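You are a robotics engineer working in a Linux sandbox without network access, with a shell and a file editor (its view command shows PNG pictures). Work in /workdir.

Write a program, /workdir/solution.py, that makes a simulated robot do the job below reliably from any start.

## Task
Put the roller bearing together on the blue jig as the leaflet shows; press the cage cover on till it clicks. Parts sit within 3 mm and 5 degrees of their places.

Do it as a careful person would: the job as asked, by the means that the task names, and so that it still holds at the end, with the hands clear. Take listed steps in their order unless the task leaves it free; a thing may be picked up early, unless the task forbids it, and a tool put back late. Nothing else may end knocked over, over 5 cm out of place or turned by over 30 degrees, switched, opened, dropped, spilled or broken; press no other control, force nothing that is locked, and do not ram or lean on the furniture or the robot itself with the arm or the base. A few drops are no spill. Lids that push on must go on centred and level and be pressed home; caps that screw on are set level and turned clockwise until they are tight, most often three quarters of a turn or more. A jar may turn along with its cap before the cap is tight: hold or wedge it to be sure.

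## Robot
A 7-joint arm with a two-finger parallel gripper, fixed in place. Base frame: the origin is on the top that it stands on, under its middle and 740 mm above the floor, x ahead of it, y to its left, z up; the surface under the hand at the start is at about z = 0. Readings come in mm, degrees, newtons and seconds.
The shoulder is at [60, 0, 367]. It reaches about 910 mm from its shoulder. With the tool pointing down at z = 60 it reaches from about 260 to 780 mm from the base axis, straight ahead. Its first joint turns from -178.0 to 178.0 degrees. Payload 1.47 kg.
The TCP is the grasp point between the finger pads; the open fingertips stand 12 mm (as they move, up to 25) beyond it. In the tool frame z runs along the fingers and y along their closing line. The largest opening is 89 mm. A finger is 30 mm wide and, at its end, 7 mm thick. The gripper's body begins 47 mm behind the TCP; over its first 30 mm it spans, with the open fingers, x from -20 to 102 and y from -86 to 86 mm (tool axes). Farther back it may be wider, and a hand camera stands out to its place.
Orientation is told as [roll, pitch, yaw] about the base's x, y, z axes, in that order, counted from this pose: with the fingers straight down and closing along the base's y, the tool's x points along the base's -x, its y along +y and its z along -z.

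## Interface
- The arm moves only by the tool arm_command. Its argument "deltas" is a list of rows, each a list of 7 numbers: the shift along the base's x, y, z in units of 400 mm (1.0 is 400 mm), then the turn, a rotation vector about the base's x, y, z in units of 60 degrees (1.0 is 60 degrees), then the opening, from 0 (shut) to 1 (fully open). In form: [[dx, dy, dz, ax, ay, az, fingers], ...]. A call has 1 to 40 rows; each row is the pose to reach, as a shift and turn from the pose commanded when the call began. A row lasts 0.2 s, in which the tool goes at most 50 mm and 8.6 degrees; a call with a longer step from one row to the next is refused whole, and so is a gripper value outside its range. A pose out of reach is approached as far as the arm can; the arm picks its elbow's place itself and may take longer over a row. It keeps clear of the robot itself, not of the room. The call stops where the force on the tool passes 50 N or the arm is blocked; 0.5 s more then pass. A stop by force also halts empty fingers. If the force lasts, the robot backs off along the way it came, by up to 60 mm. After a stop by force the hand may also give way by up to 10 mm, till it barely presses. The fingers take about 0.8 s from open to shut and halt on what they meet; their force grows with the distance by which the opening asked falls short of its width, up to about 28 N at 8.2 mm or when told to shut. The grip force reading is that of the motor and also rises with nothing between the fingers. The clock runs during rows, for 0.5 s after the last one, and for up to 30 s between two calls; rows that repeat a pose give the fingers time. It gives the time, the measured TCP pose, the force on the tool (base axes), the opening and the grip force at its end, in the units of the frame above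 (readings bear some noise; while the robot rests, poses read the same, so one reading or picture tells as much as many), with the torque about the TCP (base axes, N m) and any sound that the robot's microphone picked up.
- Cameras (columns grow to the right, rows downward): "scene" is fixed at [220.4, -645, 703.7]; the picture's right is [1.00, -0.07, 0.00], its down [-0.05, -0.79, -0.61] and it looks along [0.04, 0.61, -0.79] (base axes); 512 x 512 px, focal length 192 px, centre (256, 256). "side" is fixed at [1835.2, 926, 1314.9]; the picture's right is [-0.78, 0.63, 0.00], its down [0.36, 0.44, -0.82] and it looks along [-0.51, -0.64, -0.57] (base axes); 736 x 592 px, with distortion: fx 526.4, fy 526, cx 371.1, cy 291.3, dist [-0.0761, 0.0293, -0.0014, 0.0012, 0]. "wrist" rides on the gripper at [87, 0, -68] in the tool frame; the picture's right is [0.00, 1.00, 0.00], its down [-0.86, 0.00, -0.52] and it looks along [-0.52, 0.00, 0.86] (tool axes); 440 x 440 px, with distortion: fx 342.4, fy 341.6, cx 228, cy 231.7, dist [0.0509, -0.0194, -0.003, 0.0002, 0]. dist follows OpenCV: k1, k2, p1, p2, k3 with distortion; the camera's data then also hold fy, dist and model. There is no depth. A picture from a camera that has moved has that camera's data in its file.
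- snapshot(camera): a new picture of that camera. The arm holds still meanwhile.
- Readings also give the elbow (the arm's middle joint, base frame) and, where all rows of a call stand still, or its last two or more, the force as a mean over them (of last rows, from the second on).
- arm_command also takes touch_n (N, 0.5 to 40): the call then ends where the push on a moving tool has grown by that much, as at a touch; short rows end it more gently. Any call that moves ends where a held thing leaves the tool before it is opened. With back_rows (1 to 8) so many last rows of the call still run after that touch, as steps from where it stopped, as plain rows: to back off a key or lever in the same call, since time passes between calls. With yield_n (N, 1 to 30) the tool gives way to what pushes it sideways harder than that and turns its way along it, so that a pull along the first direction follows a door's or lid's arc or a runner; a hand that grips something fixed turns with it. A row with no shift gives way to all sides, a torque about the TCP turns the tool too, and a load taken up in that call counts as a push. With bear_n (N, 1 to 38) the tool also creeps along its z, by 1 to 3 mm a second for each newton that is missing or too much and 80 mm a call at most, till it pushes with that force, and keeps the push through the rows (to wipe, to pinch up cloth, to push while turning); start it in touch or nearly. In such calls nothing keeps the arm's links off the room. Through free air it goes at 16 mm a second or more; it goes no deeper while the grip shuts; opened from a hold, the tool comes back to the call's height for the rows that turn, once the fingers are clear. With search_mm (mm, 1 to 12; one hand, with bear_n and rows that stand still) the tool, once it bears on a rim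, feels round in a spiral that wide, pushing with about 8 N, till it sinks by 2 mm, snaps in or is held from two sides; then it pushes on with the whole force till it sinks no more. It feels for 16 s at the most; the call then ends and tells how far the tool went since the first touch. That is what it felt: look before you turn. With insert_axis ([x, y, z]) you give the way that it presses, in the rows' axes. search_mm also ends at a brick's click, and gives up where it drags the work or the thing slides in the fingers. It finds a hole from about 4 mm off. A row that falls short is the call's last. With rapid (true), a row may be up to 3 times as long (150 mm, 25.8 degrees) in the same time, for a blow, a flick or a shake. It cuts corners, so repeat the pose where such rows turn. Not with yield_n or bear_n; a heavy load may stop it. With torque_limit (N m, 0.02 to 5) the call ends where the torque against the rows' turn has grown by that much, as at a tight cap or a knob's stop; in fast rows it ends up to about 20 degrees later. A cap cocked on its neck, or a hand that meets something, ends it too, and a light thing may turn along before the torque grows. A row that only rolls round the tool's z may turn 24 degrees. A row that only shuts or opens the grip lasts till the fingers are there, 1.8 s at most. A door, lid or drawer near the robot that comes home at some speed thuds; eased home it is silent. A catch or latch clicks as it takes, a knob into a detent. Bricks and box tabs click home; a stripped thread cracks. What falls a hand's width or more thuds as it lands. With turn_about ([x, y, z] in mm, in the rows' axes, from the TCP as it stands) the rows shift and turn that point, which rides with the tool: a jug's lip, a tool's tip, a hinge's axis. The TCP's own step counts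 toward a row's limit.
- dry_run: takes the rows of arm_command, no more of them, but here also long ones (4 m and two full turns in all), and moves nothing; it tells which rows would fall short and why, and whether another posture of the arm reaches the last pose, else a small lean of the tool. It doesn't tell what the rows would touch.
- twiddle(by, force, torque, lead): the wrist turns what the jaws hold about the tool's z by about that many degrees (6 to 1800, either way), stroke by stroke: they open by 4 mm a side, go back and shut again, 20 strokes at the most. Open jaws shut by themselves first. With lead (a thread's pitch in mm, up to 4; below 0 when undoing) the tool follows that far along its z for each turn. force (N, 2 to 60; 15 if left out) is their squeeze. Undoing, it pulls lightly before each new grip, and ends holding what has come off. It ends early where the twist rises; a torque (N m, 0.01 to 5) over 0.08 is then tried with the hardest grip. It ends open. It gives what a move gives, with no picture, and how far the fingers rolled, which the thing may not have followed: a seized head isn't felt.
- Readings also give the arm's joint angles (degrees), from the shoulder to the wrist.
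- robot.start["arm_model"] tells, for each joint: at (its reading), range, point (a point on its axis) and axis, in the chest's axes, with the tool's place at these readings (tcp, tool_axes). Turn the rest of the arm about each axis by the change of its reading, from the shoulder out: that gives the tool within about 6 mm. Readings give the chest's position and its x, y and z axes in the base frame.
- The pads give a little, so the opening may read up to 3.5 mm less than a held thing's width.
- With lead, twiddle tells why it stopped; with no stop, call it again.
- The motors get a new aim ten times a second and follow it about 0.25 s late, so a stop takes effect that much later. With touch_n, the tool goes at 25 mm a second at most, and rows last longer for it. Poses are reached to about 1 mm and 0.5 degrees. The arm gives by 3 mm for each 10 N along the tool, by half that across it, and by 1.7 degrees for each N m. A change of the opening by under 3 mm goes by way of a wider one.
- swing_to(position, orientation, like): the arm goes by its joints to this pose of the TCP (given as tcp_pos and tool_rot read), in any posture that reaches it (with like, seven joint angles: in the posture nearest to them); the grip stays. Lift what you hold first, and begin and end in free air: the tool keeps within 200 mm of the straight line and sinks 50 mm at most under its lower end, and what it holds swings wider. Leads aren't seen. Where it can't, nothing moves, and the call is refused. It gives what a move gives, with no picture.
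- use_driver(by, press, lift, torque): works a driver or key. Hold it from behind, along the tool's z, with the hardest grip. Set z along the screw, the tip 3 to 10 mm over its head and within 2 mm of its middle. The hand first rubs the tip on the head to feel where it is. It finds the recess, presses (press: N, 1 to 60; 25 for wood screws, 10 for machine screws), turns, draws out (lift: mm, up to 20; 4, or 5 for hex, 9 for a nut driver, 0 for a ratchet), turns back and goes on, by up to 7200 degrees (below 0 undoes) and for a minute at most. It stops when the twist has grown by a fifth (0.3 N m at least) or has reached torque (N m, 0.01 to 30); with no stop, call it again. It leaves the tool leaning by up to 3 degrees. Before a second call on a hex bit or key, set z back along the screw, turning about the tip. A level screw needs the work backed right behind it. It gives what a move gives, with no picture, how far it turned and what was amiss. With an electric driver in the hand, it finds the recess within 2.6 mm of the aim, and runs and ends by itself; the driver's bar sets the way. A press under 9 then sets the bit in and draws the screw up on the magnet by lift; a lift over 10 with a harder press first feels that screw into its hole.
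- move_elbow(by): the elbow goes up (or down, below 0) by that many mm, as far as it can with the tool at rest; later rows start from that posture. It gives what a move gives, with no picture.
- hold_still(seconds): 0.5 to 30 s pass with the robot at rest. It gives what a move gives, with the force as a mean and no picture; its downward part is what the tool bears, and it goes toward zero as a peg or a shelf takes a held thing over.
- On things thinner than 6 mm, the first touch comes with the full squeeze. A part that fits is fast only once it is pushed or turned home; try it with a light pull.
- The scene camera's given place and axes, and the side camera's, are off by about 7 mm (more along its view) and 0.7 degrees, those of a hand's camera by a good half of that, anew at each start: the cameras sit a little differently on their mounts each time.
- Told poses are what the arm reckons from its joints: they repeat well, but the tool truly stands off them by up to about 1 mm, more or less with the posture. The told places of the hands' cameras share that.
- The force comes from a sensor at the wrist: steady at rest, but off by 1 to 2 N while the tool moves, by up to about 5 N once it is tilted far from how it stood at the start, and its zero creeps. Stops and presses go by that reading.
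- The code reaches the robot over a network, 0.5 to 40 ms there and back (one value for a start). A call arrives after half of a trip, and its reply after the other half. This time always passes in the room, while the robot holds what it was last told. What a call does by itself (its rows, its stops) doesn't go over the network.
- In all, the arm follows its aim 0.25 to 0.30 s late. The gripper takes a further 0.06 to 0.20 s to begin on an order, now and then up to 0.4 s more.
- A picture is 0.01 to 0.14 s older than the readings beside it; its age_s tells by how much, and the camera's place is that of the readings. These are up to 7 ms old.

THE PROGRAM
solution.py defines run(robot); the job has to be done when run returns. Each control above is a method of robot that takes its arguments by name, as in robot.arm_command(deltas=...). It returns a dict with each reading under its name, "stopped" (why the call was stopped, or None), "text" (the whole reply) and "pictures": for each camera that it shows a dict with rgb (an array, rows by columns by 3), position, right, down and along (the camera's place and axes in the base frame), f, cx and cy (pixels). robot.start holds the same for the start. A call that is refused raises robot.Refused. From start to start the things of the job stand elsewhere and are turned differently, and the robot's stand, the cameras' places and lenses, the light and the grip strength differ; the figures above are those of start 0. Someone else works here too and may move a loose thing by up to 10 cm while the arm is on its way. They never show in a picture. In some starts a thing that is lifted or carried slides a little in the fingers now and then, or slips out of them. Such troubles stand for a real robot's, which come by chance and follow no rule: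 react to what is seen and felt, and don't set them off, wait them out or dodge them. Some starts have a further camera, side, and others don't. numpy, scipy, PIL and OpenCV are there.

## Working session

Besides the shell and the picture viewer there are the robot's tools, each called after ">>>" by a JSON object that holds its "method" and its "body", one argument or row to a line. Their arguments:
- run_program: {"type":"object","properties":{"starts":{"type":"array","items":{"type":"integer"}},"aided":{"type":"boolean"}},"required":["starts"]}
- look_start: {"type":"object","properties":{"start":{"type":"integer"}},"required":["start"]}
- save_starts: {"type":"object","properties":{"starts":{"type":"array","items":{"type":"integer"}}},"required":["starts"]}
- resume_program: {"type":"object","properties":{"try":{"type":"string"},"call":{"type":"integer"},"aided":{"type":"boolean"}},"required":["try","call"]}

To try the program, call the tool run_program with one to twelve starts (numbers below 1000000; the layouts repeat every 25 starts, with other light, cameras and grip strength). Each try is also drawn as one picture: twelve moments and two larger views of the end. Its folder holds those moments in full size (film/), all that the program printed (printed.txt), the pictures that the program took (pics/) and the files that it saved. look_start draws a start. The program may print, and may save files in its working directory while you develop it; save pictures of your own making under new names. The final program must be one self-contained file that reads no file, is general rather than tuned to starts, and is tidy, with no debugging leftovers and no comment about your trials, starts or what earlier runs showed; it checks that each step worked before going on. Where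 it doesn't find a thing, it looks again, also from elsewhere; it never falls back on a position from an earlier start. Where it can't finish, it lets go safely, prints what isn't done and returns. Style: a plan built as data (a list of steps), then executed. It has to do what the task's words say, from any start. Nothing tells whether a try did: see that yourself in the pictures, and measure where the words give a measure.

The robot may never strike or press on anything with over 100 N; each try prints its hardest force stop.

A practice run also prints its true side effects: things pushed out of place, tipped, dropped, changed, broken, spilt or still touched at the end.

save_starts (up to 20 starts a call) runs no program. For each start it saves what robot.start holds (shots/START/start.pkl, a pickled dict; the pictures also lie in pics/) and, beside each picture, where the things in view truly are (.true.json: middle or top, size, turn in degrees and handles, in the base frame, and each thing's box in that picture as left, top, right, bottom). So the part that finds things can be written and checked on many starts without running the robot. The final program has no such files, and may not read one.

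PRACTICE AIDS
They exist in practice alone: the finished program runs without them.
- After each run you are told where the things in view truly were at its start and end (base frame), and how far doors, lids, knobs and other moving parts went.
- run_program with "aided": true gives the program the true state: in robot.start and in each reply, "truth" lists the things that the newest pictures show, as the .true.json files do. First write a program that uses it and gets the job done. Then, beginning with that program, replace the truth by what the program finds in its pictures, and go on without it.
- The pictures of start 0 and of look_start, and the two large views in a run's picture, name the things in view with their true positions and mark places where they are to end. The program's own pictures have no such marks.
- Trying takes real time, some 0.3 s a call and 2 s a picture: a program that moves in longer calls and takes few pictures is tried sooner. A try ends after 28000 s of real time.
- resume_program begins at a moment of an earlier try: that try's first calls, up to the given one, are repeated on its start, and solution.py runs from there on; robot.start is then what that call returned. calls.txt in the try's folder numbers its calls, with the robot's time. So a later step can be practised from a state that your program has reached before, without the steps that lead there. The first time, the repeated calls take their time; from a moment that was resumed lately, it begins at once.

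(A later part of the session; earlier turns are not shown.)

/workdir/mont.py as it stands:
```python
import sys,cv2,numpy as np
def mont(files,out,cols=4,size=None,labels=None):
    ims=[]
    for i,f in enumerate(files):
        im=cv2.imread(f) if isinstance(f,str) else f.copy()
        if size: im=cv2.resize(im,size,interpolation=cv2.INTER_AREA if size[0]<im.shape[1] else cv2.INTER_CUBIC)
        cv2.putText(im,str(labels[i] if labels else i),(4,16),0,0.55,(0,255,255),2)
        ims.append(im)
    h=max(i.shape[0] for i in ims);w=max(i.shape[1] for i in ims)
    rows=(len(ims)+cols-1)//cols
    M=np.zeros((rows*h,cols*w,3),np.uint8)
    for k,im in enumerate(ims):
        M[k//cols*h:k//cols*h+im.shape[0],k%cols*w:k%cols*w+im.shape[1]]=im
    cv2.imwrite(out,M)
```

```bash
cd /workdir && cat src/g_room.py src/h_hand.py
```

```text
# --------------------------------------------------------------------------- the room

MAP_STEP = 5.0
MAP = grid([330.0, 0.0, 0.0], 900, MAP_STEP)
BOLT = np.array([57.0, 57.0, -4.0])     # the top of one of the jig's four, from its disc
BASE_PLATE = np.array([[-137.0, -128.0, 70.0], [137.0, 213.0, 100.0]])
TILTS = ((0, 0), (14, 0), (0, 14), (-14, 0), (0, -14))
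LEAFLET_WIDTH, LEAFLET_DEPTH, LEAFLET_HEIGHT, LEAFLET_SLOPE = 420.0, 193.0, 265.0, np.tan(np.radians(30))


def map_cell(points):
    cell = np.rint((points[..., :2] - MAP[0, 0, :2]) / MAP_STEP).astype(int).clip(0, len(MAP) - 1)
    return cell[..., 1], cell[..., 0]


def plate_gap(points):
    """How far points are from the plate that the robot stands on."""
    return np.linalg.norm(points - np.clip(points, *BASE_PLATE), axis=-1)


def ring_gap(points, top, radius, wall=12.0):
    """How far points are from a ring that stands on the table, at the least."""
    out = np.linalg.norm(points[..., :2] - top[:2], axis=-1)
    return np.maximum(np.abs(out - radius + wall / 2) - wall / 2, points[..., 2] - top[2])


class Room:
    """What is known of the table: the jig, the leaflet, the bare places and the loose parts."""

    def __init__(self, jig, table_colour):
        self.jig, self.table_colour = jig, table_colour
        self.built = np.array([20.0, POST])     # radius and height of what stands on the disc
        self.parts, self.missed = [], []
        self.front = self.facing = self.space = self.clutter = None

    @property
    def table(self):
        return self.jig[2] - DISC

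    def on_jig(self, points):
        """Points in the frame of the jig's disc."""
        return (points - self.jig[:3]) @ turn(z=self.jig[5])

    def floor(self, point):
        """The height of the jig's disc, its plate or the table under a point."""
        on_plate = np.abs(self.on_jig(point)[:2]).max() < 70
        return self.table + (DISC if apart(point, self.jig) < 58 else PLATE * on_plate)

    def map(self, views):
        bare, seen = np.zeros((2, *MAP.shape[:2]), np.float32)
        for view in views:
            image, shown = view.on_plane(MAP)
            shown *= np.linalg.norm(MAP - view.pos, axis=2) < 700
            bare = np.maximum(bare, shown * likeness(image[..., 1:] - self.table_colour, TABLE))
            seen = np.maximum(seen, shown)
        self.space = cv2.distanceTransform(np.uint8(bare > 0.5), cv2.DIST_L2, 5) * MAP_STEP
        self.clutter = cv2.GaussianBlur(np.float32(bare <= 0.5), (0, 0), 1.6)
        self.find_leaflet(seen * (plate_gap(MAP + UP * 85) > 30) * np.where(bare > 0.5, -1, 1))

    def find_leaflet(self, covered):
        """The middle of its lower edge and the way it faces: covered behind, bare in front and beside."""
        half = LEAFLET_WIDTH / 2
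        patches = [(0.3, (-120, -5), (-half + 5, half - 5)), (0.2, (-20, -3), (-half + 5, half - 5)),
                   (-0.3, (3, 20), (-half, half)),
                   (-0.1, (-40, 0), (half + 4, half + 25)), (-0.1, (-40, 0), (-half - 25, -half - 4))]
        around = grid([0, 0, 0], 280, MAP_STEP)
        best = 0.0
        for yaw in np.arange(0, 360, 1.5):
            ahead, along = np.moveaxis(around @ turn(z=yaw), -1, 0)[:2]
            masks = [(w, (a[0] <= ahead) & (ahead <= a[1]) & (b[0] <= along) & (along <= b[1])) for w, a, b in patches]
            kernel = sum(w * mask / mask.sum() for w, mask in masks)
            score = cv2.filter2D(np.float32(covered), -1, kernel, borderType=cv2.BORDER_CONSTANT)
            score *= (self.jig[:3] - MAP) @ heading(yaw) > 100
            if score.max() > best:
                best, self.front, self.facing = score.max(), MAP.reshape(-1, 3)[score.argmax()], yaw
        if best < 0.6:
            raise Trouble("the leaflet's stand isn't to be seen")

    def leaflet_gap(self, points):
        """How far points are from the leaflet's stand, at the least."""
        ahead, along, z = np.moveaxis((points - self.front) @ turn(z=self.facing), -1, 0)
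        return np.max([(ahead + z * LEAFLET_SLOPE) / np.hypot(1, LEAFLET_SLOPE), -ahead - LEAFLET_DEPTH,
                       np.abs(along) - LEAFLET_WIDTH / 2, z - LEAFLET_HEIGHT], 0)

    def jig_gap(self, points):
        local = self.on_jig(points)
        local[..., :2] = np.abs(local[..., :2])
        return np.min([np.maximum(local[..., :2].max(-1) - 70, local[..., 2] + 10), ring_gap(local, BOLT, 7),
                       *(ring_gap(local, UP * z, radius, 2 * radius) for radius, z in ((58, 0), self.built))], 0)

    def tall_gap(self, pose, opening):
        """The room that hand and arm have from the leaflet and the robot's plate, and the body from low things."""
        body = pose.carry(BODY)
        hand = np.vstack([pose.fingers(opening), body])
        return min(self.leaflet_gap(hand).min(), plate_gap(hand).min(), body[:, 2].min() - 18,
                   self.leaflet_gap(pose.forearm()).min() - 52)

    def low_gap(self, points, but=None):
        """The room that points have from the jig and the loose parts."""
        return min([self.jig_gap(points).min()] + [ring_gap(points, part.top, part.kind.radius).min()
                                                   for part in self.parts if part is not but])

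    def shows(self, view, point, radius=0.0):
        """Whether all round a point is in the picture, with neither leaflet nor plate in the way."""
        ray = np.linspace(view.pos, point, 80)
        return (view.sees(view.project(point + circles((radius, 0), count=8)[:, :3])).all()
                and self.leaflet_gap(ray).min() > 4 and plate_gap(ray).min() > 1)

    def spot(self, kind, view, centre, half):
        """The sightings of a kind of part, but for the jig's bolts, which look like rollers."""
        def is_bolt(part):
            point = view.meets(part.top, self.jig[2] + BOLT[2])
            return kind in ROLLERS and apart(np.abs(self.on_jig(point)), BOLT) < 11

        return [part for part in spot(kind, view, centre, half, self.table_colour) if not is_bolt(part)]

    def take_stock(self, views, kinds):
        """Brings the list of loose parts up to date for all that the pictures show."""
        self.parts = [part for part in self.parts
                      if not any(self.shows(view, part.top, part.kind.radius) for view in views)]
        for kind in kinds:
            seen = [part for view in views for centre, half in self.search_areas(kind, view)
                    for part in self.spot(kind, view, centre + UP * kind.height, half) if self.shows(view, part.top)]
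            for part in sorted(seen, key=lambda part: -part.score):
                if self.is_new(part):
                    self.parts.append(part)

    def search_areas(self, kind, view):
        """The levels on which a picture may show a part, as squares; a roller may have fallen on the jig."""
        if kind not in ROLLERS:
            return [(view.aim(self.table + rest), 280) for rest in kind.rests]
        ledges = [(at(self.jig, self.table + level), 80) for level in (PLATE, DISC) if self.shows(view, self.jig[:3])]
        return [(view.aim(self.table + np.mean(kind.rests)), 280)] + ledges

    def is_new(self, part):
        """Whether a sighting is neither a listed part nor a fitted one."""
        kind, foot = part.kind, part.top - UP * part.kind.height
        if kind in ROLLERS:
            return (abs(foot[2] - self.floor(foot)) < 5 and apart(foot, self.jig) > CAGE.radius + 6
                    and all(ring_gap(at(foot, 0), other.top, other.kind.radius) > 6 for other in self.parts))
        return (self.jig_gap(at(foot, 0)) > 0.4 * kind.radius - 2
                and all(other.kind is not kind and apart(foot, other.top) > kind.radius + other.kind.radius - 8
                        for other in self.parts))

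    def leaning_poses(self, kind):
        """Rough poses of a ring that leans on what stands on the jig."""
        rise = (DISC + self.built[1]) / 2
        for yaw, out in product(range(0, 360, 15), np.array([0.95, 1.3, 1.65]) * kind.radius):
            foot = self.jig[:3] + heading(yaw) * (out + 0.8 * kind.radius)
            top = at(self.jig[:3] + heading(yaw) * out, self.floor(foot) + rise + 0.85 * kind.height)
            yield np.r_[top, heading(yaw + 90)[:2] * np.degrees(np.arcsin(rise / kind.radius)), 0]

    def find_askew(self, kind, views, place):
        """Lists a ring that lies near a place, be it tilted or on top of something."""
        def fitted(poses, count):
            rings = []
            for pose in poses:
                showing = [view for view in views if self.shows(view, pose[:3], kind.radius)]
                if len(showing) > 1:
                    ring = refine_freely(kind, showing, pose, (9, 5, 3))
                    rings.append(replace(ring, score=support(ring, showing)))
            rings = [ring for ring in rings if ring.top[2] - kind.height > self.floor(ring.top) - 7
                     and all(apart(ring.top, other.top) > 12 for other in others)]
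            return sorted(rings, key=lambda ring: -ring.score)[:count]

        def rocked(rings):
            return [ring.pose + [0, 0, 0, *tilt, 0] for ring in rings for tilt in TILTS]

        others = [part for part in self.parts if part.kind is not kind]
        hints = [hint.pose for view in views for hint in spot_askew(kind, view, at(place, self.table))[:8]]
        if kind in (COVER, OUTER) and apart(place, self.jig) < 150:
            hints += self.leaning_poses(kind)
        best = fitted(rocked(fitted(hints, 8)), 1)
        print("   askew", kind.name, [(ring.pose.round(1).tolist(), round(ring.score, 2)) for ring in best])
        if best and best[0].score > kind.least - 0.08:
            self.parts = others + best

    def doubts(self, part):
        """How often the hand has failed to get a part at this place."""
        return sum(apart(place, part.top) < 15 for place in self.missed)

    def free_places(self, radius, near):
        """Bare places on the table with room for a part and the fingers, nearest first."""
        places = MAP[::4, ::4][self.space[::4, ::4] > radius + 22]
        out = np.linalg.norm((places - SHOULDER)[:, :2], axis=1)
        places = places[(out > 320) & (out < 620) & (self.leaflet_gap(places) > radius + 60)]
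        places = sorted(places, key=lambda place: apart(place, near) + apart(place, self.jig))
        return [place for place in places if self.low_gap(place[None]) > radius + 30]


# --------------------------------------------------------------------------- taking and carrying

SURVEY = [outward(angle * way, radius, 350, lean) for radius, lean, way in ((420, 20, 1), (300, 3, -1), (600, 31, 1))
          for angle in range(-90, 91, 30)]
LEANS = (0, 10, -10, 18, -18, 26, -26, 34, 42, 50, 58)
LOOK, HOVER = 105.0, 24.0       # how far back from a grasp the hand takes its two looks


@dataclass
class Hold:
    """How a part sits in the fingers: its middle and its axes, in the tool's frame."""
    kind: Kind
    middle: np.ndarray
    axes: np.ndarray

    @classmethod
    def of(cls, part, tcp, axes):
        own = turn(*part.pose[3:5]) @ turn(z=part.pose[5])
        return cls(part.kind, (part.top - own[:, 2] * part.kind.height / 2 - tcp) @ axes, axes.T @ own)

    def part_pose(self, tcp, axes):
        own = axes @ self.axes
        tilt = np.degrees(np.cross(UP, own[:, 2]))[:2]
        top = tcp + axes @ self.middle + own[:, 2] * self.kind.height / 2
        return np.r_[top, tilt, bearing(turn(*tilt).T @ own[:, 0])]

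    @property
    def lean(self):
        """The hand's lean at which the part stands upright, or near enough to settle so."""
        level = float(np.degrees(np.arctan2(self.axes[0, 2], -self.axes[2, 2])))
        return standing_lean(level) if self.kind is LYING and abs(self.axes[1, 0]) < 0.7 else level

    @property
    def is_level(self):
        """Whether the part is upright when the fingers point down."""
        return self.kind is not LYING and -self.axes[2, 2] > np.cos(np.radians(4))

    @property
    def shape(self):
        radius, half = self.kind.radius, self.kind.height / 2
        return self.middle + circles((radius, half), (radius, -half), count=16)[:, :3] @ self.axes.T

    def hand_at(self, top, yaw):
        """The hand's pose that brings the part's top to this point."""
        return Pose(top - UP * self.kind.height / 2 - Pose(top, yaw, self.lean).axes @ self.middle, yaw, self.lean)


def standing_lean(lean):
    """The lean that comes nearest to standing up a roller that was taken lying, at this lean."""
    return 54 if lean < 18 else -18


@dataclass
class Grasp:
    """A way to take a part: the hand's twist and lean in the part's frame, the wall it takes and how deep."""
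    twist: float
    lean: float
    side: int
    depth: float
    price: float        # for the handling that it leaves to do

    def pose(self, part):
        """Where the hand takes the part, with no fingertip lower than what the part lies on allows."""
        kind, yaw = part.kind, part.pose[5] + self.twist
        axes = Pose(part.top, yaw, self.lean).axes
        pad = part.top - UP * self.depth / 2 + self.side * kind.wall * axes[:, 1]
        pose = Pose(pad - axes[:, 2] * (tip_length(kind.held) - self.depth / 2), yaw, self.lean)
        foot = part.top[2] - kind.height
        on_rails = kind in (FLAT, COVER) and 14 < foot < 21 and not part.tilt
        too_low = foot + (-9 if on_rails else 0.7) - pose.fingers(kind.held)[:, 2].min()
        if self.lean and too_low > 0:
            pose = pose.moved(UP * too_low + heading(yaw) * np.clip(too_low / np.tan(np.radians(self.lean)), -9, 9))
        return pose.tilted(part.pose[3:5], part.top)


def grasps(kind, doubts):
    """The ways to take a part. A lying roller is stood up by its barrel, or else moved clear by its end faces."""
    for lean in LEANS:
        price = 30 * (lean != 0) + 0.5 * abs(lean)
        if kind is LYING:
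            for twist in (0, 180):
                yield Grasp(twist, lean, 0, kind.depth, 2 * (90 - abs(standing_lean(lean) - lean)) + 100 * doubts)
                yield Grasp(twist + 90, lean, 0, 6.7, 150 + price)
        else:
            twists = range(0, 360, kind.period if kind.period and not lean else 15)
            for twist, side in product(twists, (1, -1) if kind.wall else (0,)):
                yield Grasp(twist, lean, side, kind.depth, price)


class Hand:
    """The arm with its camera: looks, finds its way, and takes up and sets down loose parts."""

    def __init__(self, robot):
        self.robot, self.arm = robot, Arm(robot)
        self.mount, self.offsets = np.zeros(6), []
        self.room = self.hold = None
        self.chance = np.random.default_rng(0)

    def look(self):
        reply = self.robot.snapshot(camera="wrist")
        picture = reply["pictures"]["wrist"]
        self.offsets.append(picture["position"] - self.arm.tcp - self.arm.axes @ CAMERA_ON_TOOL)
        return View(picture, np.mean(self.offsets, 0), self.arm.width, self.mount)

    def overview(self):
        """Pictures of all the table within reach, from high above it."""
        if self.room and self.room.facing is not None:
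            self.travel(outward(azimuth(self.arm.tcp), 400, 420))
        else:
            self.arm.move(self.arm.pose.at_least(420), 20)
        views = []
        for pose in SURVEY:
            try:
                self.arm.swing(pose)
            except self.robot.Refused:
                continue
            if self.arm.opening < WIDEST:
                self.arm.grip(WIDEST)
            views.append(self.look())
        self.arm.swing(outward(azimuth(self.room.jig[:3]) if self.room else 0, 400, 350))
        return views

    def raise_elbow(self):
        if self.arm.elbow_aside:
            high = outward(azimuth(self.arm.tcp), 400, 350)
            self.travel(high)
            self.arm.swing(high)

    def is_clear(self, pose):
        low = pose.fingers(self.arm.width)
        if self.hold:
            low = np.vstack([low, pose.carry(self.hold.shape)])
        return (self.room.tall_gap(pose, self.arm.width) > 6 and self.room.low_gap(low) > 1
                and self.room.leaflet_gap(low).min() > 6 and plate_gap(low).min() > 6)

    def travel(self, goal):
        """Goes to a pose above the parts, by the lowest way that is clear."""
        start = self.arm.pose
        for z, radius in product((0, 150, 230, 350), (None, 430, 320)):
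            stops = [start.at_least(z), goal.at_least(z)]
            if radius:
                stops[1:1] = [Pose(outward(azimuth(stop.pos), radius, stop.pos[2]).pos, stop.yaw, stop.lean)
                              for stop in stops]
            stops = [start, *stops, goal]
            way = [pose for a, b in zip(stops, stops[1:]) if a.differs(b) for pose in between(a, b, 36)] or [goal]
            if all(self.is_clear(pose) for pose in way[:-1]) and self.arm.can_follow(way):
                return self.arm.follow(way)
        raise Trouble("there is no clear way for the hand")

    def withdraw(self):
        """Goes back along the fingers till they, and what they hold, are above the parts."""
        pose = self.arm.pose
        low = pose.fingers(self.arm.width) if not self.hold else pose.carry(self.hold.shape)
        missing = CARRY - low[:, 2].min()
        if missing > 1:
            raised = pose.moved(UP * min(missing, 12))
            clear = raised.back((missing - min(missing, 12)) / -pose.axes[2, 2])
            self.arm.follow(between(pose, raised, 6) + between(raised, clear, 14))

    def best_pose(self, poses, prices, opening, part=None):
        """Which of the poses near the table the arm reaches at the least price, twist and crowding, or None."""
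        def cost(pose):
            tall = min(self.room.tall_gap(pose.back(distance), opening) for distance in (0, 35, 70, LOOK))
            tips = pose.fingers(opening)
            low = min(self.room.low_gap(tips, part), self.room.low_gap(pose.carry(BODY)) - 5)
            crowding = self.room.clutter[map_cell(tips[tips[:, 2] < tips[:, 2].min() + 15])].mean()
            folded = np.linalg.norm(pose.wrist - SHOULDER) < 200
            return (1000 * (tall < 7) + 2 * max(0, 28 - tall)
                    + 200 * (low < 0) + 12 * max(0, 5 - low) + 0.5 * max(0, 20 - low) + 25 * crowding
                    + 0.06 * abs(pose.spin) + 3 * folded * max(0, abs(pose.spin) - 20))

        ranked = sorted((cost(pose) + prices[index], index) for index, pose in enumerate(poses)
                        if pose.in_reach and pose.back(LOOK).in_reach)
        for price, index in ranked[:60]:
            pose = poses[index]
            over = Pose(outward(azimuth(pose.pos), 430, 200).pos, pose.yaw, pose.lean)
            if price < 1000 and self.arm.can_follow(between(self.arm.pose, over, 90) + [pose.back(LOOK), pose]):
                return index
        return None

    def choose_grasp(self, part, doubts):
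        """The best way to take a part; after failures, other ones get their turn."""
        options = list(grasps(part.kind, doubts))
        prices = [grasp.price + self.chance.uniform(0, 60 * doubts) for grasp in options]
        index = self.best_pose([grasp.pose(part) for grasp in options], prices, part.kind.opening, part)
        if index is None:
            raise Trouble(f"the hand can't get at the {part.kind.name}")
        return options[index]

    def locate(self, part, view):
        """Finds a part again near its known place, in a picture from above it; tells whether it is there."""
        kinds = ROLLERS if part.kind in ROLLERS else [part.kind]
        seen = [replace(part, pose=part.pose.copy())] if part.tilt else [
            other for kind in kinds for other in self.room.spot(kind, view, part.top, 25)]
        if not seen:
            return False
        guess = min(seen, key=lambda other: apart(other.top, part.top) - 60 * other.score)
        period = guess.kind.period
        guess.pose[5] = part.pose[5] + (wrap(guess.pose[5] - part.pose[5], period) if period else 0)
        found = refine(guess.kind, [view], guess.pose, [3, 3, *[2 * bool(part.tilt)] * 3, 3])
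        if found.score > 0.5:
            part.pose, part.kind = found.pose, found.kind
        return found.score > 0.5

    def pin_down(self, part, far, near):
        """Fixes a part's pose from two looks; if they tell what it lies on, the nearer one tells where."""
        kind = part.kind
        found = (refine(kind, [far, near], part.pose, [3, 3, 3, 0, 0, 0], (8, 4, 3)) if kind is ROLLER
                 else refine_freely(kind, [far, near], part.pose))
        tops = self.room.table + kind.height + np.array(kind.rests)
        z = tops[np.abs(tops + 0.5 - found.top[2]).argmin()]
        print("   pin", kind.name, round(z - found.top[2], 2), round(z, 1), found.pose[3:5].round(1), round(found.score, 2))
        if not found.tilt and abs(z - found.top[2]) < 3 and abs(self.arm.pose.lean) < 20:
            found = refine(kind, [near], np.r_[near.meets(found.top, z), found.pose[3:]], [1, 1, 0, 0, 0, 2], (3, 3))
        if found.score > 0.45:
            part.pose = found.pose
        return found.score > 0.45

    def take(self, part, doubts):
        """Looks at a part, grasps it and lifts it; tells whether it was there."""
        arm = self.arm
        arm.grip(part.kind.opening)
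        for _ in range(3):
            known, grasp = replace(part), self.choose_grasp(part, doubts)
            self.travel(grasp.pose(part).back(LOOK))
            far = self.look()
            if not self.locate(part, far):
                return False
            if part.kind is known.kind and apart(known.top, part.top) < 8 and abs(part.pose[5] - known.pose[5]) < 15:
                break
        kind = part.kind
        arm.move(grasp.pose(part).back(HOVER + grasp.depth / 2), 25)
        if kind is not LYING and not self.pin_down(part, far, self.look()):
            return False
        arm.approach(grasp.pose(part).back(grasp.depth + 3))
        if arm.press_to(grasp.pose(part)) > 0.4 * grasp.depth:
            raise Trouble(f"a finger met something on its way round the {kind.name}")
        arm.grip(0)
        if abs(arm.width - kind.held) > (1.5 if kind in ROLLERS else 2.5):
            raise Trouble(f"the fingers didn't close on the {kind.name}")
        self.room.parts.remove(part)
        self.hold = Hold.of(part, arm.tcp, arm.axes)
        self.hold.middle[1] = -grasp.side * kind.wall
        self.withdraw()
        return True

    def let_go(self):
        self.arm.grip(self.hold.kind.release)
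        self.hold = None
        self.withdraw()

    def set_down(self):
        """Stands the held part on a free place within easy reach."""
        hold, arm = self.hold, self.arm
        kind = ROLLER if hold.kind is LYING else hold.kind
        for place in self.room.free_places(kind.radius, arm.tcp)[:60:4]:
            top = at(place, self.room.table + kind.height)
            poses = [hold.hand_at(top, yaw) for yaw in range(0, 360, 20)]
            cramped = [max(0, 340 - np.linalg.norm(pose.wrist - SHOULDER)) for pose in poses]
            index = self.best_pose(poses, cramped, kind.release)
            if index is None:
                continue
            self.travel(poses[index].moved(UP * (CARRY + 5)))
            arm.move(poses[index].moved(UP * 22), 12)
            if arm.press_to(poses[index].moved(-UP * 6)) < 19:
                self.room.parts.append(Sighting(np.r_[top, 0, 0, hold.part_pose(arm.tcp, arm.axes)[5]], 1.0, kind))
                return self.let_go()
            self.withdraw()
        raise Trouble(f"there is no free place for the {kind.name}")
```

```bash
cd /workdir && cat src/i_job.py src/dev.py body.py ed.py tb.sh sh.sh
```

```text
# --------------------------------------------------------------------------- the job

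# Looks at the jig that tell the camera's mount: spin, shift along the tool's x and y, height over the disc.
JIG_LOOKS = ((0, -20, 0, 190), (0, 30, 60, 130), (0, -60, -55, 130), (-80, -10, 0, 75), (-160, -10, 0, 100),
             (-80, 20, 0, 130), (80, -10, 0, 100), (160, -10, 0, 75), (80, -30, 30, 130), (0, 0, 0, 50))
# Shifts along the tool's x and y for a part that doesn't go in where it is aimed.
PROBES = ((0, 0), (0, 0), (1.1, 0), (-1.1, 0), (0, 1.1), (0, -1.1), (2.2, 0), (-2.2, 0))


class Job:
    """The steps of the assembly; each one checks its own result and raises Trouble if it is amiss."""

    def __init__(self, robot):
        self.hand = Hand(robot)
        self.arm = self.hand.arm
        self.wanted = [CAGE, OUTER, COVER, INNER, FLAT, ROLLER, LYING]
        self.views = self.cage = self.lost_at = None
        self.filled = []
        self.unsure = False

    @property
    def room(self):
        return self.hand.room

    def survey(self):
        self.views = self.hand.overview()
        seen = [(jig, view) for view in self.views for jig in [spot_jig(view)] if jig]
        if not seen:
            raise Trouble("the jig isn't to be seen")
        jig, view = max(seen, key=lambda pair: pair[0].score - apart(pair[0].top, pair[1].aim(DISC)) / 2000)
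        image, shown = view.on_plane(grid(at(jig.top, 0), 200, 4))
        table_colour = np.median(image[shown > 0], 0)[1:]
        self.hand.room = Room(np.r_[jig.pose[:5], jig_yaw(view, jig.top, table_colour)], table_colour)
        self.room.map(self.views)

    def measure_jig(self):
        """Finds the jig and the camera's mount from looks all round, and the height by a touch on the post."""
        hand, room = self.hand, self.room
        views = []
        for spin, x, y, z in JIG_LOOKS:
            yaw = azimuth(room.jig[:3]) + spin
            hand.travel(Pose(room.jig[:3] + turn(z=yaw) @ [x, y, z], yaw))
            views.append(hand.look())
            if len(views) == 1:
                jig = spot_jig(views[0])
                if jig is None:
                    raise Trouble("the jig isn't where it seemed to be")
                room.jig = np.r_[jig.pose[:5], jig_yaw(views[0], jig.top, room.table_colour)]
        jig, mount = calibrate(views, room.jig, np.zeros(6), (24, 12, 6, 3))
        post = Pose(jig.top + UP * (POST + tip_length(0)), yaw)
        self.arm.grip(0)
        self.arm.approach(post.moved(UP * 9))
        if not 2 < self.arm.press_to(post.moved(-UP * 5), 3) < 9:
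            raise Trouble("the post isn't at the height where it seemed to be")
        jig.pose[2] = self.arm.tcp[2] - tip_length(0) - POST
        hand.withdraw()
        jig, hand.mount = calibrate(views, jig.pose, mount, (4, 2, 2))
        if jig.score < 0.6:
            raise Trouble("the jig's pictures don't agree")
        room.jig = jig.pose
        self.cage = jig.pose + [0, 0, CAGE.seat, 0, 0, 0]

    def list_parts(self):
        for view in self.views:
            view.mount(self.hand.mount)
        self.room.map(self.views)
        self.room.take_stock(self.views, self.wanted)

    def search(self, kind, place):
        """Takes stock round the place where a part went missing, from three sides."""
        self.arm.grip(WIDEST)
        out = np.clip(apart(place, SHOULDER) - 40, 300, 640)
        lean = np.interp(apart(place, SHOULDER), [200, 400], [3, 31])
        views = []
        for aside in (-60, 0, 60):
            self.hand.travel(outward(azimuth(place) + np.degrees(aside / out), out, 300, lean))
            views.append(self.hand.look())
        self.room.take_stock(views, self.wanted)
        if kind not in ROLLERS:
            self.room.find_askew(kind, views, place)

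    def fetch(self, kind):
        """Ends with the part held level."""
        hand, room, searched = self.hand, self.room, False
        if self.lost_at is not None and not hand.hold:
            self.search(kind, self.lost_at)
        for _ in range(12):
            if hand.hold and hand.hold.is_level:
                self.lost_at = None
                return
            if hand.hold:
                hand.set_down()
            part = max((part for part in room.parts if part.kind.name == kind.name), default=None,
                       key=lambda part: part.score - 0.3 * room.doubts(part))
            if not searched and (part is None or room.doubts(part) > 2):
                self.views, searched = hand.overview(), True
                self.list_parts()
            elif part:
                hand.raise_elbow()
                room.missed.append(part.top)
                if hand.take(part, room.doubts(part) - 1):
                    room.missed.pop()
                else:
                    room.parts.remove(part)
                    hand.withdraw()
                    self.search(kind, part.top)
        raise Trouble(f"no {kind.name} is to be found")

    def place_of(self, kind, cage):
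        """Where the part's top belongs if the cage has this pose."""
        if kind is ROLLER:
            return self.pocket(cage, next(k for k in range(8) if k not in self.filled))
        return at(self.room.jig if kind in (FLAT, CAGE) else cage, self.room.jig[2] + kind.seat)

    def pocket(self, cage, index):
        return at(cage[:3] + heading(cage[5] + 45 * index) * PITCH, self.room.jig[2] + ROLLER.seat)

    def yaw_for(self, kind):
        """The hand's heading for fitting a part, with the least twist of the wrist."""
        top, yaws = self.place_of(kind, self.cage), self.room.jig[5] + 45 * np.arange(8)
        if kind is ROLLER:
            yaws = bearing(top - self.cage[:3]) + np.array([90, -90])
        elif kind is CAGE:
            yaws -= bearing(Pose(top, 0, self.hand.hold.lean).axes @ self.hand.hold.axes[:, 0])
        elif kind is COVER:
            yaws += 22.5
        return min(yaws, key=lambda yaw: abs(wrap(yaw - azimuth(top))))

    def check_hold(self, view):
        """Takes in how the part sits in the fingers; tells whether it is fit to go in like that.

        The flat pads leave it little play, so where it seems to have shifted far, it has slid down.
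        """
        hold = self.hand.hold
        known = hold.part_pose(view.tcp, view.tool_axes)
        found = refine(hold.kind, [view], known, [2, 2, 0, 0, 0, 2], (7, 4, 3))
        print("   hold", hold.kind.name, ((found.top - known[:3]) @ view.tool_axes).round(2), round(found.score, 2))
        if found.score < 0.55 or apart(found.top, known) > (2.4 if hold.kind.wall else 1.2):
            guesses = (known - [0, 0, slide, 0, 0, 0] for slide in (1.5, 4.5, 7.5))
            slid = max((refine(hold.kind, [view], guess, [0.2, 0.2, 3, 0, 0, 2]) for guess in guesses),
                       key=lambda other: other.score)
            print("   slid", ((slid.top - known[:3]) @ view.tool_axes).round(2), round(slid.score, 2))
            if slid.score > found.score - 0.1:
                found = slid
        if found.score > 0.45:
            self.hand.hold = Hold.of(found, view.tcp, view.tool_axes)
        return found.score > 0.45

    def find_cage(self, view):
        found = refine(CAGE, [view], self.cage, [1.5, 1.5, 0, 0, 0, 2], (6, 3, 2))
        print("   cage", (found.pose - self.room.jig)[[0, 1, 5]].round(2), round(found.score, 2))
        if found.score > 0.55:
            self.cage = found.pose

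    def insert(self, kind):
        """Lowers the held part into the cage as it stands, and on the way down draws it to the jig's middle."""
        hand, arm = self.hand, self.arm
        for probe in PROBES:
            above = at(self.place_of(kind, self.cage), CARRY + kind.height + 1)
            hand.travel(hand.hold.hand_at(above, self.yaw_for(kind)))
            view = hand.look()
            if not self.check_hold(view):
                break
            if kind is ROLLER:
                self.find_cage(view)
            home = hand.hold.hand_at(self.place_of(kind, self.cage), self.yaw_for(kind))
            home = home.moved(home.axes[:, :2] @ probe)
            arm.approach(home.moved(UP * (kind.mouth + 3)))
            if kind.mouth < 10 or arm.press_to(home.moved(UP * (kind.mouth - 5)), 5) < 2:
                if kind in (ROLLER, INNER):
                    true = np.r_[self.cage[:5] if kind is ROLLER else self.room.jig[:5], self.room.jig[5]]
                    home = home.moved(self.place_of(kind, true) - self.place_of(kind, self.cage))
                arm.press_to(home.moved(UP * (kind.drop or -2.5)), 7)
            print("   short", round(arm.tcp[2] - home.pos[2] - kind.drop, 2))
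            if arm.tcp[2] - home.pos[2] < kind.drop + kind.spare:
                if kind is COVER:
                    arm.press_to(arm.pose.moved(-UP * 5), 10)
                return hand.let_go()
            hand.withdraw()
        hand.set_down()
        raise Trouble(f"the {kind.name} doesn't go in as it is held")

    def look_at_jig(self):
        yaw = azimuth(self.room.jig[:3])
        yaw += np.clip(wrap(self.arm.pose.yaw - yaw), -90, 90)
        self.hand.travel(Pose(self.room.jig[:3] + UP * 135 - heading(yaw) * 40, yaw))
        return self.hand.look()

    def is_fitted(self, kind, count, least):
        """Whether a look at the jig shows the part in its place, or so many rollers."""
        view = self.look_at_jig()
        if kind is ROLLER:
            self.find_cage(view)
            self.filled = [k for k in range(8) if shows_roller(view, self.pocket(self.cage, k))]
            return len(self.filled) >= count
        seat = self.room.jig + [0, 0, kind.seat, 0, 0, 0]
        found = refine(kind, [view], seat, [2, 2, 0, 0, 0, 3], (7, 4, 3))
        print("   seated", kind.name, (found.pose - seat)[[0, 1, 5]].round(2), round(found.score, 2))
        if found.score < least or apart(found.top, seat) > 2.6 or abs(found.pose[5] - seat[5]) > 4:
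            return False
        if kind is CAGE:
            self.cage = found.pose
        return True

    def fit(self, kind, count=1):
        """Fetches a part and puts it in its place, unless it has come to rest there already."""
        if self.hand.hold or not self.unsure or not self.is_fitted(kind, count, 0.78):
            self.fetch(kind)
            self.insert(kind)
            if not self.is_fitted(kind, count, 0.62):
                raise Trouble(f"the {kind.name} isn't in its place")
        self.unsure, self.room.built = False, np.maximum(self.room.built, (kind.radius + 3, kind.seat))
        if kind is not ROLLER or count == 8:
            self.wanted = [other for other in self.wanted if other.name != kind.name]

    def press_round(self, kind, force):
        """Presses on a ring's top with the shut fingertips, at four places; tells how high it stands at the most."""
        hand, arm, jig = self.hand, self.arm, self.room.jig
        arm.grip(0)
        heights = []
        for angle in azimuth(jig[:3]) + np.array([0, 180, 90, 270]):
            yaw = azimuth(jig[:3]) + 90 * (abs(wrap(angle - azimuth(jig[:3]), 180)) < 45)
            home = Pose(jig[:3] + heading(angle) * (kind.radius - 2) + UP * (kind.seat + tip_length(0)), yaw)
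            hand.travel(home.moved(UP * 20))
            heights.append(arm.press_to(home.moved(-UP * 6), force) - 6)
            arm.move(home.moved(UP * 20), 10)
        print("   round", np.round(heights, 2))
        return max(heights)

    def hear_click(self):
        if not self.arm.clicks:
            self.press_round(COVER, 15)
        if not self.arm.clicks:
            raise Trouble("the cover didn't click")

    def feel_outer_ring(self):
        if self.press_round(OUTER, 5) > 2:
            raise Trouble("the outer ring stands too high")

    def recover(self):
        """Gets the hand clear after a trouble, and notes where it has lost a part."""
        hand, arm = self.hand, self.arm
        if self.room is None:
            return
        self.unsure = True
        if hand.hold and abs(arm.width - hand.hold.kind.held) > 3:
            hand.hold, self.lost_at = None, arm.tcp
        if not hand.hold and arm.opening == 0:
            arm.grip(arm.width + 8)
        hand.withdraw()

    def leave(self):
        """Puts down what the hand holds and takes it away from the work."""
        if self.hand.hold:
            self.hand.set_down()
        self.hand.withdraw()
        self.hand.travel(outward(azimuth(self.room.jig[:3]), 380, 220))


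PLAN = [("look over the table", Job.survey, ()),
        ("measure the jig", Job.measure_jig, ()),
        ("find the parts", Job.list_parts, ()),
        ("lay the flat steel ring over the post", Job.fit, (FLAT,)),
        ("set the cage round it", Job.fit, (CAGE,)),
        *((f"stand roller {count} in a pocket", Job.fit, (ROLLER, count)) for count in range(1, 9)),
        ("lower the inner ring between the rollers", Job.fit, (INNER,)),
        ("press the cage cover on", Job.fit, (COVER,)),
        ("make sure that the cover has clicked", Job.hear_click, ()),
        ("lower the outer ring over the rollers", Job.fit, (OUTER,)),
        ("make sure that the outer ring is down", Job.feel_outer_ring, ()),
        ("take the hand away", Job.leave, ())]
ATTEMPTS = 6


def attempt(job, name, step, arguments):
    """Runs a step, and again after a trouble; tells whether it worked."""
    for number in range(ATTEMPTS):
        try:
            if number:
                job.recover()
            step(job, *arguments)
            return True
        except (Trouble, job.hand.robot.Refused) as trouble:
            print(f"{name}: {trouble}")
    return False


def run(robot):
    job = Job(robot)
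    for number, step in enumerate(PLAN):
        print("==", step[0])
        if not attempt(job, *step):
            print("Not done:", "; ".join(name for name, _, _ in PLAN[number:]))
            if job.cage is not None:
                attempt(job, *PLAN[-1])
            return
    print("The bearing is assembled.")


# ---- development wrapper (not part of the final program) ----
import pickle as _pk, time as _time, traceback as _tb
_real_run = run
_INJECT = dict(ring=0.9, roller=0.0, again=0.0, near=0.7, salt=1)
_J = []
_init = Job.__init__
def _init2(self, robot):
    _init(self, robot); _J.append(self)
Job.__init__ = _init2
class _Spy:
    def __init__(s, robot):
        s._r = robot; s.start = robot.start; s.Refused = robot.Refused; s._n = 0; s._last = robot.start; s._calls = 0
        s._rng = np.random.default_rng([_INJECT['salt'], int(sum(p['rgb'].sum() for p in robot.start['pictures'].values())), int(robot.start['t'])])
        s._plan = None; s._done = set(); s._watch = None
    def _command(s, **kw):
        rows = kw['deltas']; job = _J[-1] if _J else None
        if job and job.hand.hold and rows[0][6] == 0:
            kind = job.hand.hold.kind
            if s._plan is None:
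                key = (kind.name, len(job.filled))
                p = _INJECT['again'] if key in s._done else _INJECT['roller' if kind in ROLLERS else 'ring']
                if kind.name in _INJECT: p = _INJECT[kind.name] * (key not in s._done)
                s._plan = ('no', 0)
                if s._rng.random() < p:
                    s._plan = ('near', s._rng.choice([1, 12, 40, 70]) * s._rng.uniform(0.5, 1)) if s._rng.random() < _INJECT['near'] else ('time', s._last['t'] + s._rng.uniform(0.3, 4.6))
                if job.hand.hold.is_level or s._plan[0] == 'time': s._done.add(key)
            k = None
            if s._plan[0] == 'time' and s._last['t'] + 0.2 * len(rows) + 0.5 > s._plan[1]:
                k = int(np.clip((s._plan[1] - s._last['t']) / 0.2, 0, len(rows) - 1))
            if s._plan[0] == 'near':
                seat = job.hand.hold.hand_at(job.place_of(kind if kind is not LYING else ROLLER, job.cage), job.yaw_for(kind if kind is not LYING else ROLLER)).pos
                near = [i for i, r in enumerate(rows) if apart(job.arm.aim + np.array(r[:3]) * 400, seat) < s._plan[1] + 0.3]
                k = near[0] + (s._plan[1] < 1) if near else None
            if k is not None and 'touch_n' not in kw:
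                wide = min(1.0, (s._last['grip_width'] + 12) / WIDEST)
                rows = rows + rows[-1:] * 4
                new = rows[:k] + [r[:6] + [wide] for r in rows[k:k + 2] + rows[k + 1:k + 2] * 2]
                s._r.arm_command(deltas=new); s._calls += 1
                r = dict(s._r.arm_command(deltas=[[0, 0, 0, 0, 0, 0, 0]])); r['stopped'] = 'injected'
                print('   inject', kind.name, s._plan[0], round(s._plan[1], 1), 'at', (np.array(r['tcp_pos']) - job.room.jig[:3]).round(), 'w', r['grip_width'])
                s._plan = ('no', 0); s._watch = kind.name.split()[-1] if kind in ROLLERS or kind is COVER else kind.name
                return r
        elif not (job and job.hand.hold):
            s._plan = None
        return s._r.arm_command(**kw)
    def __getattr__(s, name):
        f = s._command if name == 'arm_command' else getattr(s._r, name)
        def call(**kw):
            r = f(**kw); s._calls += 1
            if name == 'snapshot':
                s._n += 1
                _pk.dump({'pic': r['pictures'][kw['camera']], 'last': {k: v for k, v in s._last.items() if k not in ('pictures', 'truth', 'arm_model')}, 'truth': r.get('truth')}, open(f'snap_{s._n}.pkl', 'wb'))
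                print(f'  #{s._calls} snap {s._n}')
                if s._watch and r.get('truth'):
                    jig = _J[-1].room.jig
                    ts = [t for t in r['truth'] if s._watch in t['name'] and (s._watch != 'roller' or t['tilt'] or apart(t['centre'], jig) < 100 and not (abs(apart(t['centre'], jig) - 37.5) < 2.5 and t['centre'][2] < 38))]
                    if ts: print('   inject truth', [((np.array(t['centre']) - [*jig[:2], 0]).round().tolist(), t['tilt']) for t in ts]); s._watch = None
            elif name == 'dry_run':
                print(f'  #{s._calls} dry', r['text'].replace('\n', ' | ')[:160])
            else:
                s._last = r
                extra = {k: v for k, v in r.items() if k in ('heard', 'mean force') or 'reach' in k}
                opts = {k: v for k, v in kw.items() if k not in ('deltas', 'position', 'orientation', 'like')}
                print(f'  #{s._calls} {name[:5]} {len(kw.get("deltas", []))} {opts or ""} t{r["t"]} {r["tcp_pos"]} {r["tool_rot"]} F{r["ft_force"]} w{r["grip_width"]} g{r["grip_force"]} J{[round(x) for x in r["joint angles"]]} {(r["stopped"] or "")[:70]} {extra or ""}'.replace(', ', ' '))
            return r
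        return call
def run(robot):
    t = _time.process_time()
    try:
        (_body if '_body' in globals() else _real_run)(_Spy(robot))
    except Exception:
        print('EXCEPTION', _tb.format_exc())
    print('cpu', round(_time.process_time() - t, 1))
    print("\n" * 3000)
def _job(robot, d, jig, mount, tc):
    job = Job(robot); hand = job.hand
    hand.offsets = [np.array(d)] * 30; hand.mount = np.array(mount)
    hand.room = room = Room(np.array(jig), np.float32(tc))
    room.front, room.facing = np.array([5000., 0, 0]), 180
    room.space = np.full(MAP.shape[:2], 500.); room.clutter = np.zeros(MAP.shape[:2])
    job.cage = room.jig + [0, 0, 22, 0, 0, 0]
    return job
_CAL=[[-0.2184, -0.7735, 0.4562], [499.6295, -190.5787, 22.6, 0.0, 0.0, -0.0054], [-0.2733, -0.3608, 3.8206, 0.3174, 0.5003, -0.4574], [-0.36000001430511475, -0.14249999821186066]]
def _body(robot):
    _INJECT.update(ring=0)
    job = _job(robot, *_CAL); hand, arm, room = job.hand, job.arm, job.room
    room.built = np.array([46.5, 27]); part = Sighting(np.array([389.1, -362.4, 27.6, 0, 0, 0]), 1, OUTER)
    job.wanted = [OUTER]
    hand.withdraw = lambda: None
    for depth in (13.5, 18, 24) * 6:
        object.__setattr__(OUTER, 'depth', depth); room.parts = [part]; log = []
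        try:
            if not hand.take(part, 0): print('   DEPTH not there'); break
            p = arm.pose
            for dz in (4, 12, 30, 58, 58.5, 58, 58.5, 58):
                arm.send(arm.rows([p.moved(UP * dz)])); arm.aim = p.pos + UP * dz
                v = hand.look(); k = hand.hold.part_pose(v.tcp, v.tool_axes)
                f = refine(OUTER, [v], k, [1, 1, 4, 6, 6, 0], (14, 7, 4, 3))
                log.append((arm.width, round(f.tilt, 1), round(f.top[2] - k[2], 1)))
            arm.move(p.moved(UP * 12), 12); arm.press_to(p.moved(-UP * 4)); hand.let_go()
        except Trouble as e:
            log.append(str(e)); hand.hold = None; arm.grip(20)
        print('   DEPTH', depth, grasp_side(part, p), log)
        arm.move(arm.pose.at_least(100), 20)
def grasp_side(part, p): return int(np.sign((p.pos - part.top) @ p.axes[:, 1]))
def sub(f,a,b,n=1):
    f='/workdir/src/'+f if '/' not in f else f
    s=open(f).read(); assert s.count(a)>=1,(f,a)
    if n==1: assert s.count(a)==1,(f,a,s.count(a))
    open(f,'w').write(s.replace(a,b))
def cut(f,a,b,new):
    """replace from the start of a up to (not including) b"""
    f='/workdir/src/'+f if '/' not in f else f
    s=open(f).read(); i=s.index(a); j=s.index(b,i) if b else len(s)
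    open(f,'w').write(s[:i]+new+s[j:])
#!/bin/bash
# tb.sh prefix : troubles only
for d in runs/$1_*; do echo "-- $(basename $d)"; grep -v '^$' $d/printed.txt | awk '/^  #[0-9]+ snap/{s=$3} /^  #/{c=$1;next} /^==/{next} /^   slid|^   short [2-9]|^   short [0-9][0-9]|^   inject|^   askew/{print "   [" c " s" s "]" $0;next} /^   /{next} /^cpu|^The bearing/{next} {print "   [" c " s" s "] " $0}' | cut -c1-${2:-150}; done
#!/bin/bash
# sh.sh run from to : log between call numbers
grep -v '^$' runs/$1/printed.txt | awk -v a=$2 -v b=$3 '/^  #/{n=substr($1,2)+0} n>=a && n<=b' | grep -v 'dry every' | sed -e "s/{'mean force.*//" -e 's/stopped in row/STOP/' -e 's/: the force on the tool changed.*/ touch/' -e 's/arm_c //' | cut -c1-${4:-170}
```

```bash
cd /workdir && ./tb.sh 023 170 | sed -n '/start314/,$p'; cat t26.py t27.py; cat off.py
```

```text
-- 023_start314
   [#96 s33]   inject flat steel ring near 10.7 at [-0.  0. 57.] w 0.0
   [#98 s33] lay the flat steel ring over the post: the part slipped out of the fingers
   [#103 s34]   inject truth [([1.0, -36.0, 31.0], 15)]
   [#113 s37]   askew pronged cage (array([ 432.9, -103.6,   54.5,  -14.6,    7.4,   26.2]), 0.47)
   [#125 s39]   inject pronged cage near 11.6 at [-0.  0. 59.] w 0.0
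   [#127 s39] set the cage round it: the part slipped out of the fingers
   [#132 s40]   inject truth [([7.0, 35.0, 37.0], 14)]
   [#142 s43]   askew pronged cage (array([435.7, -95.2,  47.9, -14.7,   1.8,   9.5]), 0.81)
   [#160 s46]   short 4.7
   [#167 s47]   short 4.3
   [#175 s48]   short 4.61
   [#183 s49]   short 4.6
   [#189 s50]   short 4.9
   [#195 s51]   short 4.6
   [#201 s52]   short 4.31
   [#207 s53]   short 3.99
   [#215 s53] set the cage round it: the pronged cage doesn't go in as it is held
   [#237 s57]   slid [-0.74 -0.03  0.5 ] 0.66
   [#239 s57]   short 4.7
   [#246 s58]   short 4.7
   [#253 s59]   short 4.3
   [#261 s60]   short 4.2
   [#267 s61]   short 4.2
   [#273 s62]   short 4.3
   [#279 s63]   short 4.2
   [#285 s64]   short 3.9
   [#293 s64] set the cage round it: the pronged cage doesn't go in as it is held
   [#314 s68]   short 5.1
   [#320 s69]   short 5.0
   [#326 s70]   short 5.0
   [#333 s71]   short 5.0
   [#339 s72]   short 4.7
   [#461 s90] stand roller 4 in a pocket: the fingers didn't close on the roller
   [#481 s94]   slid [-0.01  0.08 -0.25] 0.81
   [#555 s106]   short 5.9
   [#575 s110] stand roller 8 in a pocket: the fingers didn't close on the roller
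   [#589 s110] stand roller 8 in a pocket: there is no clear way for the hand
   [#601 s110] stand roller 8 in a pocket: there is no clear way for the hand
   [#613 s110] stand roller 8 in a pocket: there is no clear way for the hand
   [#625 s110] stand roller 8 in a pocket: there is no clear way for the hand
   [#637 s110] stand roller 8 in a pocket: there is no clear way for the hand
   [#637 s110] Not done: stand roller 8 in a pocket; lower the inner ring between the rollers; press the cage cover on; make sure that the cover has clicked; lower the ou
   [#649 s110] take the hand away: there is no clear way for the hand
   [#661 s110] take the hand away: there is no clear way for the hand
   [#673 s110] take the hand away: there is no clear way for the hand
   [#685 s110] take the hand away: there is no clear way for the hand
   [#697 s110] take the hand away: there is no clear way for the hand
   [#709 s110] take the hand away: there is no clear way for the hand
from off import *
import re
rows=[]
for d in sorted(glob.glob('runs/02[23]_*')):
    run=os.path.basename(d)
    if not os.path.exists(d+'/snap_33.pkl'): continue
    off,jig,m,tc=cal(run)
    out=[]
    for n,l in events(run,'   pin roller'):
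        far,near=view(run,n-1,m,off),view(run,n,m,off)
        ts=tr(near,'roller') 
        if not ts: continue
        t=min(ts,key=lambda t:apart(t['centre'],near.tcp+near.tool_axes[:,2]*50))
        if apart(t['centre'],near.tcp+near.tool_axes[:,2]*50)>15: continue
        a=l.split(); z=float(a[3])-float(a[2]); table=jig[2]-22
        err=z-table-t['foot_top_z'][1]
        foot=np.r_[t['centre'][:2],table+2]
        res=[]
        for v in (far,near):
            pts=foot+circles((12,0),(14,0))[:,:3]
            im,sh=v.on_plane(pts[None]); c=(im[0,:,1:]-tc)[sh[0]>0]
            res.append(np.mean(c[:,1]>0.3))
        rows.append((run[-3:],n,t['foot_top_z'][0],round(err,1),*np.round(res,2),round(Pose.of(near.tcp,near.tool_axes).lean)))
        out.append(round(err,1))
    print(run,out)
for lv in (0,4):
    R=[r for r in rows if r[2]==lv]; print(lv,len(R))
    for k in (4,5): print(sorted(r[k] for r in R)[:6],sorted(r[k] for r in R)[-6:])
from off import *
K={k.name:k for k in (FLAT,CAGE,INNER,COVER,OUTER)}
def support(view,ring):
    plane=Plane(view,ring.top,ring.kind.radius+8)
    m=plane.match(ring.kind.outline,ring.pose[5]); c=len(m)//2
    return m[c-1:c+2,c-1:c+2].max()
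res={}
for d in sorted(glob.glob('runs/02[23]_*')+glob.glob('runs/01[79]_*')):
    run=os.path.basename(d)
    if not os.path.exists(d+'/snap_33.pkl'): continue
    try: off,jig,m,tc=cal(run)
    except Exception as e: continue
    ev=events(run,'   seated |== lower the inner')
    for n,l in [(22,'')]+ev:
        v=view(run,n,m,off)
        if not v.s['truth']: continue
        for name,kind in K.items():
            t=tr(v,name); seat=jig+[0,0,kind.seat,0,0,0]
            ok=bool(t) and apart(t[0]['centre'],jig)<3 and t[0]['tilt']<2 and abs(t[0]['foot_top_z'][1]-22-kind.seat)<2.5
            prev={FLAT:n==22,CAGE:'flat' in l,INNER:'== lower' in l,COVER:'seated ribbed' in l,OUTER:'cover' in l}[kind]
            if not ('seated '+name in l or prev): continue
            f=refine(kind,[v],seat,[2,2,0,0,0,3],(7,4,3))
            if apart(f.top,seat)>2.6 and not ok: continue
            res.setdefault((name,ok),[]).append((round(support(v,f),2),round(f.score,2),run[-3:],n))
for k in sorted(res):
    r=sorted(res[k],reverse=not k[1]); print(k,len(r),r[:6])
import glob,pickle,sys,time,os
for f in sorted(glob.glob('/workdir/src/[a-z]_*.py')): exec(open(f).read())
from mont import mont
np.set_printoptions(precision=2,suppress=True,linewidth=200)
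def snap(run,n): return pickle.load(open(f'/workdir/runs/{run}/snap_{n}.pkl','rb'))
def view(run,n,mount=np.zeros(6),d=np.zeros(3)):
    s=snap(run,n); v=View(s['pic'],d,s['last']['grip_width'] if 'last' in s else s['w'],np.array(mount,float)); v.s=s; return v
SURV=sorted(os.path.basename(d) for d in glob.glob('/workdir/runs/01[34]_*'))
def nsnap(run): return len(glob.glob(f'/workdir/runs/{run}/snap_*.pkl'))
def truth(vs):
    T={}
    for v in vs:
        for t in v.s['truth'] or []: T[(t['name'],round(t['centre'][0]/12),round(t['centre'][1]/12))]=t
    out=[]
    for t in T.values():
        if not any(o['name']==t['name'] and apart(o['centre'],t['centre'])<5 for o in out): out.append(t)
    return out
def bgr(v): return v.lens['rgb'][:,:,::-1].copy()
def runcal(run,z=None,verbose=True):
    vs=[view(run,n) for n in range(1,32)]
    d=np.mean([v.told_pos-v.s['last']['tcp_pos']-v.tool_axes@CAMERA_ON_TOOL for v in vs],0)
    vs=[view(run,n,d=d) for n in range(22,32)]
    j=spot_jig(vs[0]); im,sh=vs[0].on_plane(grid(at(j.top,0),200,4)); tc=np.median(im[sh>0],0)[1:]
    j,m=calibrate(vs,np.r_[j.pose[:5],jig_yaw(vs[0],j.top,tc)],np.zeros(6),(24,12,6,3))
    import re
    L=[l for l in open(f'/workdir/runs/{run}/printed.txt') if "{'touch_n': 3}" in l]
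    z=float(re.findall(r'\[([^\]]*)\]',L[0])[0].split()[2])-24-11
    j.pose[2]=z; j,m=calibrate(vs,j.pose,m,(4,2,2))
    if verbose:
        print(run,'d',d,'jig',j.pose,round(j.score,2),'mount',m)
        for v in vs:
            v.mount(m); x,s=fit_edges([v],jig_outline,j.pose,[2,2,2,0,0,1],(4,2,2)); print('  ',(x-j.pose)[[0,1,2,5]],round(s,2),v.s['last']['joint angles'])
    return d,j.pose,m,tc
def overlay(v,items,scale=2,crop=None):
    im=cv2.resize(bgr(v),None,fx=scale,fy=scale,interpolation=cv2.INTER_CUBIC)
    for o,p,col in items:
        for q in v.project(placed(o,p)[0]): cv2.circle(im,tuple(((q+.5)*scale-.5).round().astype(int)),1,col,-1)
    if crop:
        c=(v.project(items[0][1][None,:3])[0]*scale).astype(int); h=crop*scale//2; im=cv2.getRectSubPix(im,(2*h,2*h),tuple(map(float,c)))
    return im
def events(run,pat):
    import re
    last=None; out=[]
    for l in open(f'/workdir/runs/{run}/printed.txt'):
        mm=re.match(r'\s+#\d+ snap (\d+)',l)
        if mm: last=int(mm.group(1))
        elif re.search(pat,l): out.append((last,l.strip()))
    return out
_cal={}
def cal(run):
    f=f'/workdir/runs/{run}/cal.pkl'
    if not os.path.exists(f): pickle.dump(runcal(run,verbose=False),open(f,'wb'))
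    return pickle.load(open(f,'rb'))
def tr(v,name): return [t for t in v.s['truth'] or [] if name in t['name']]
```

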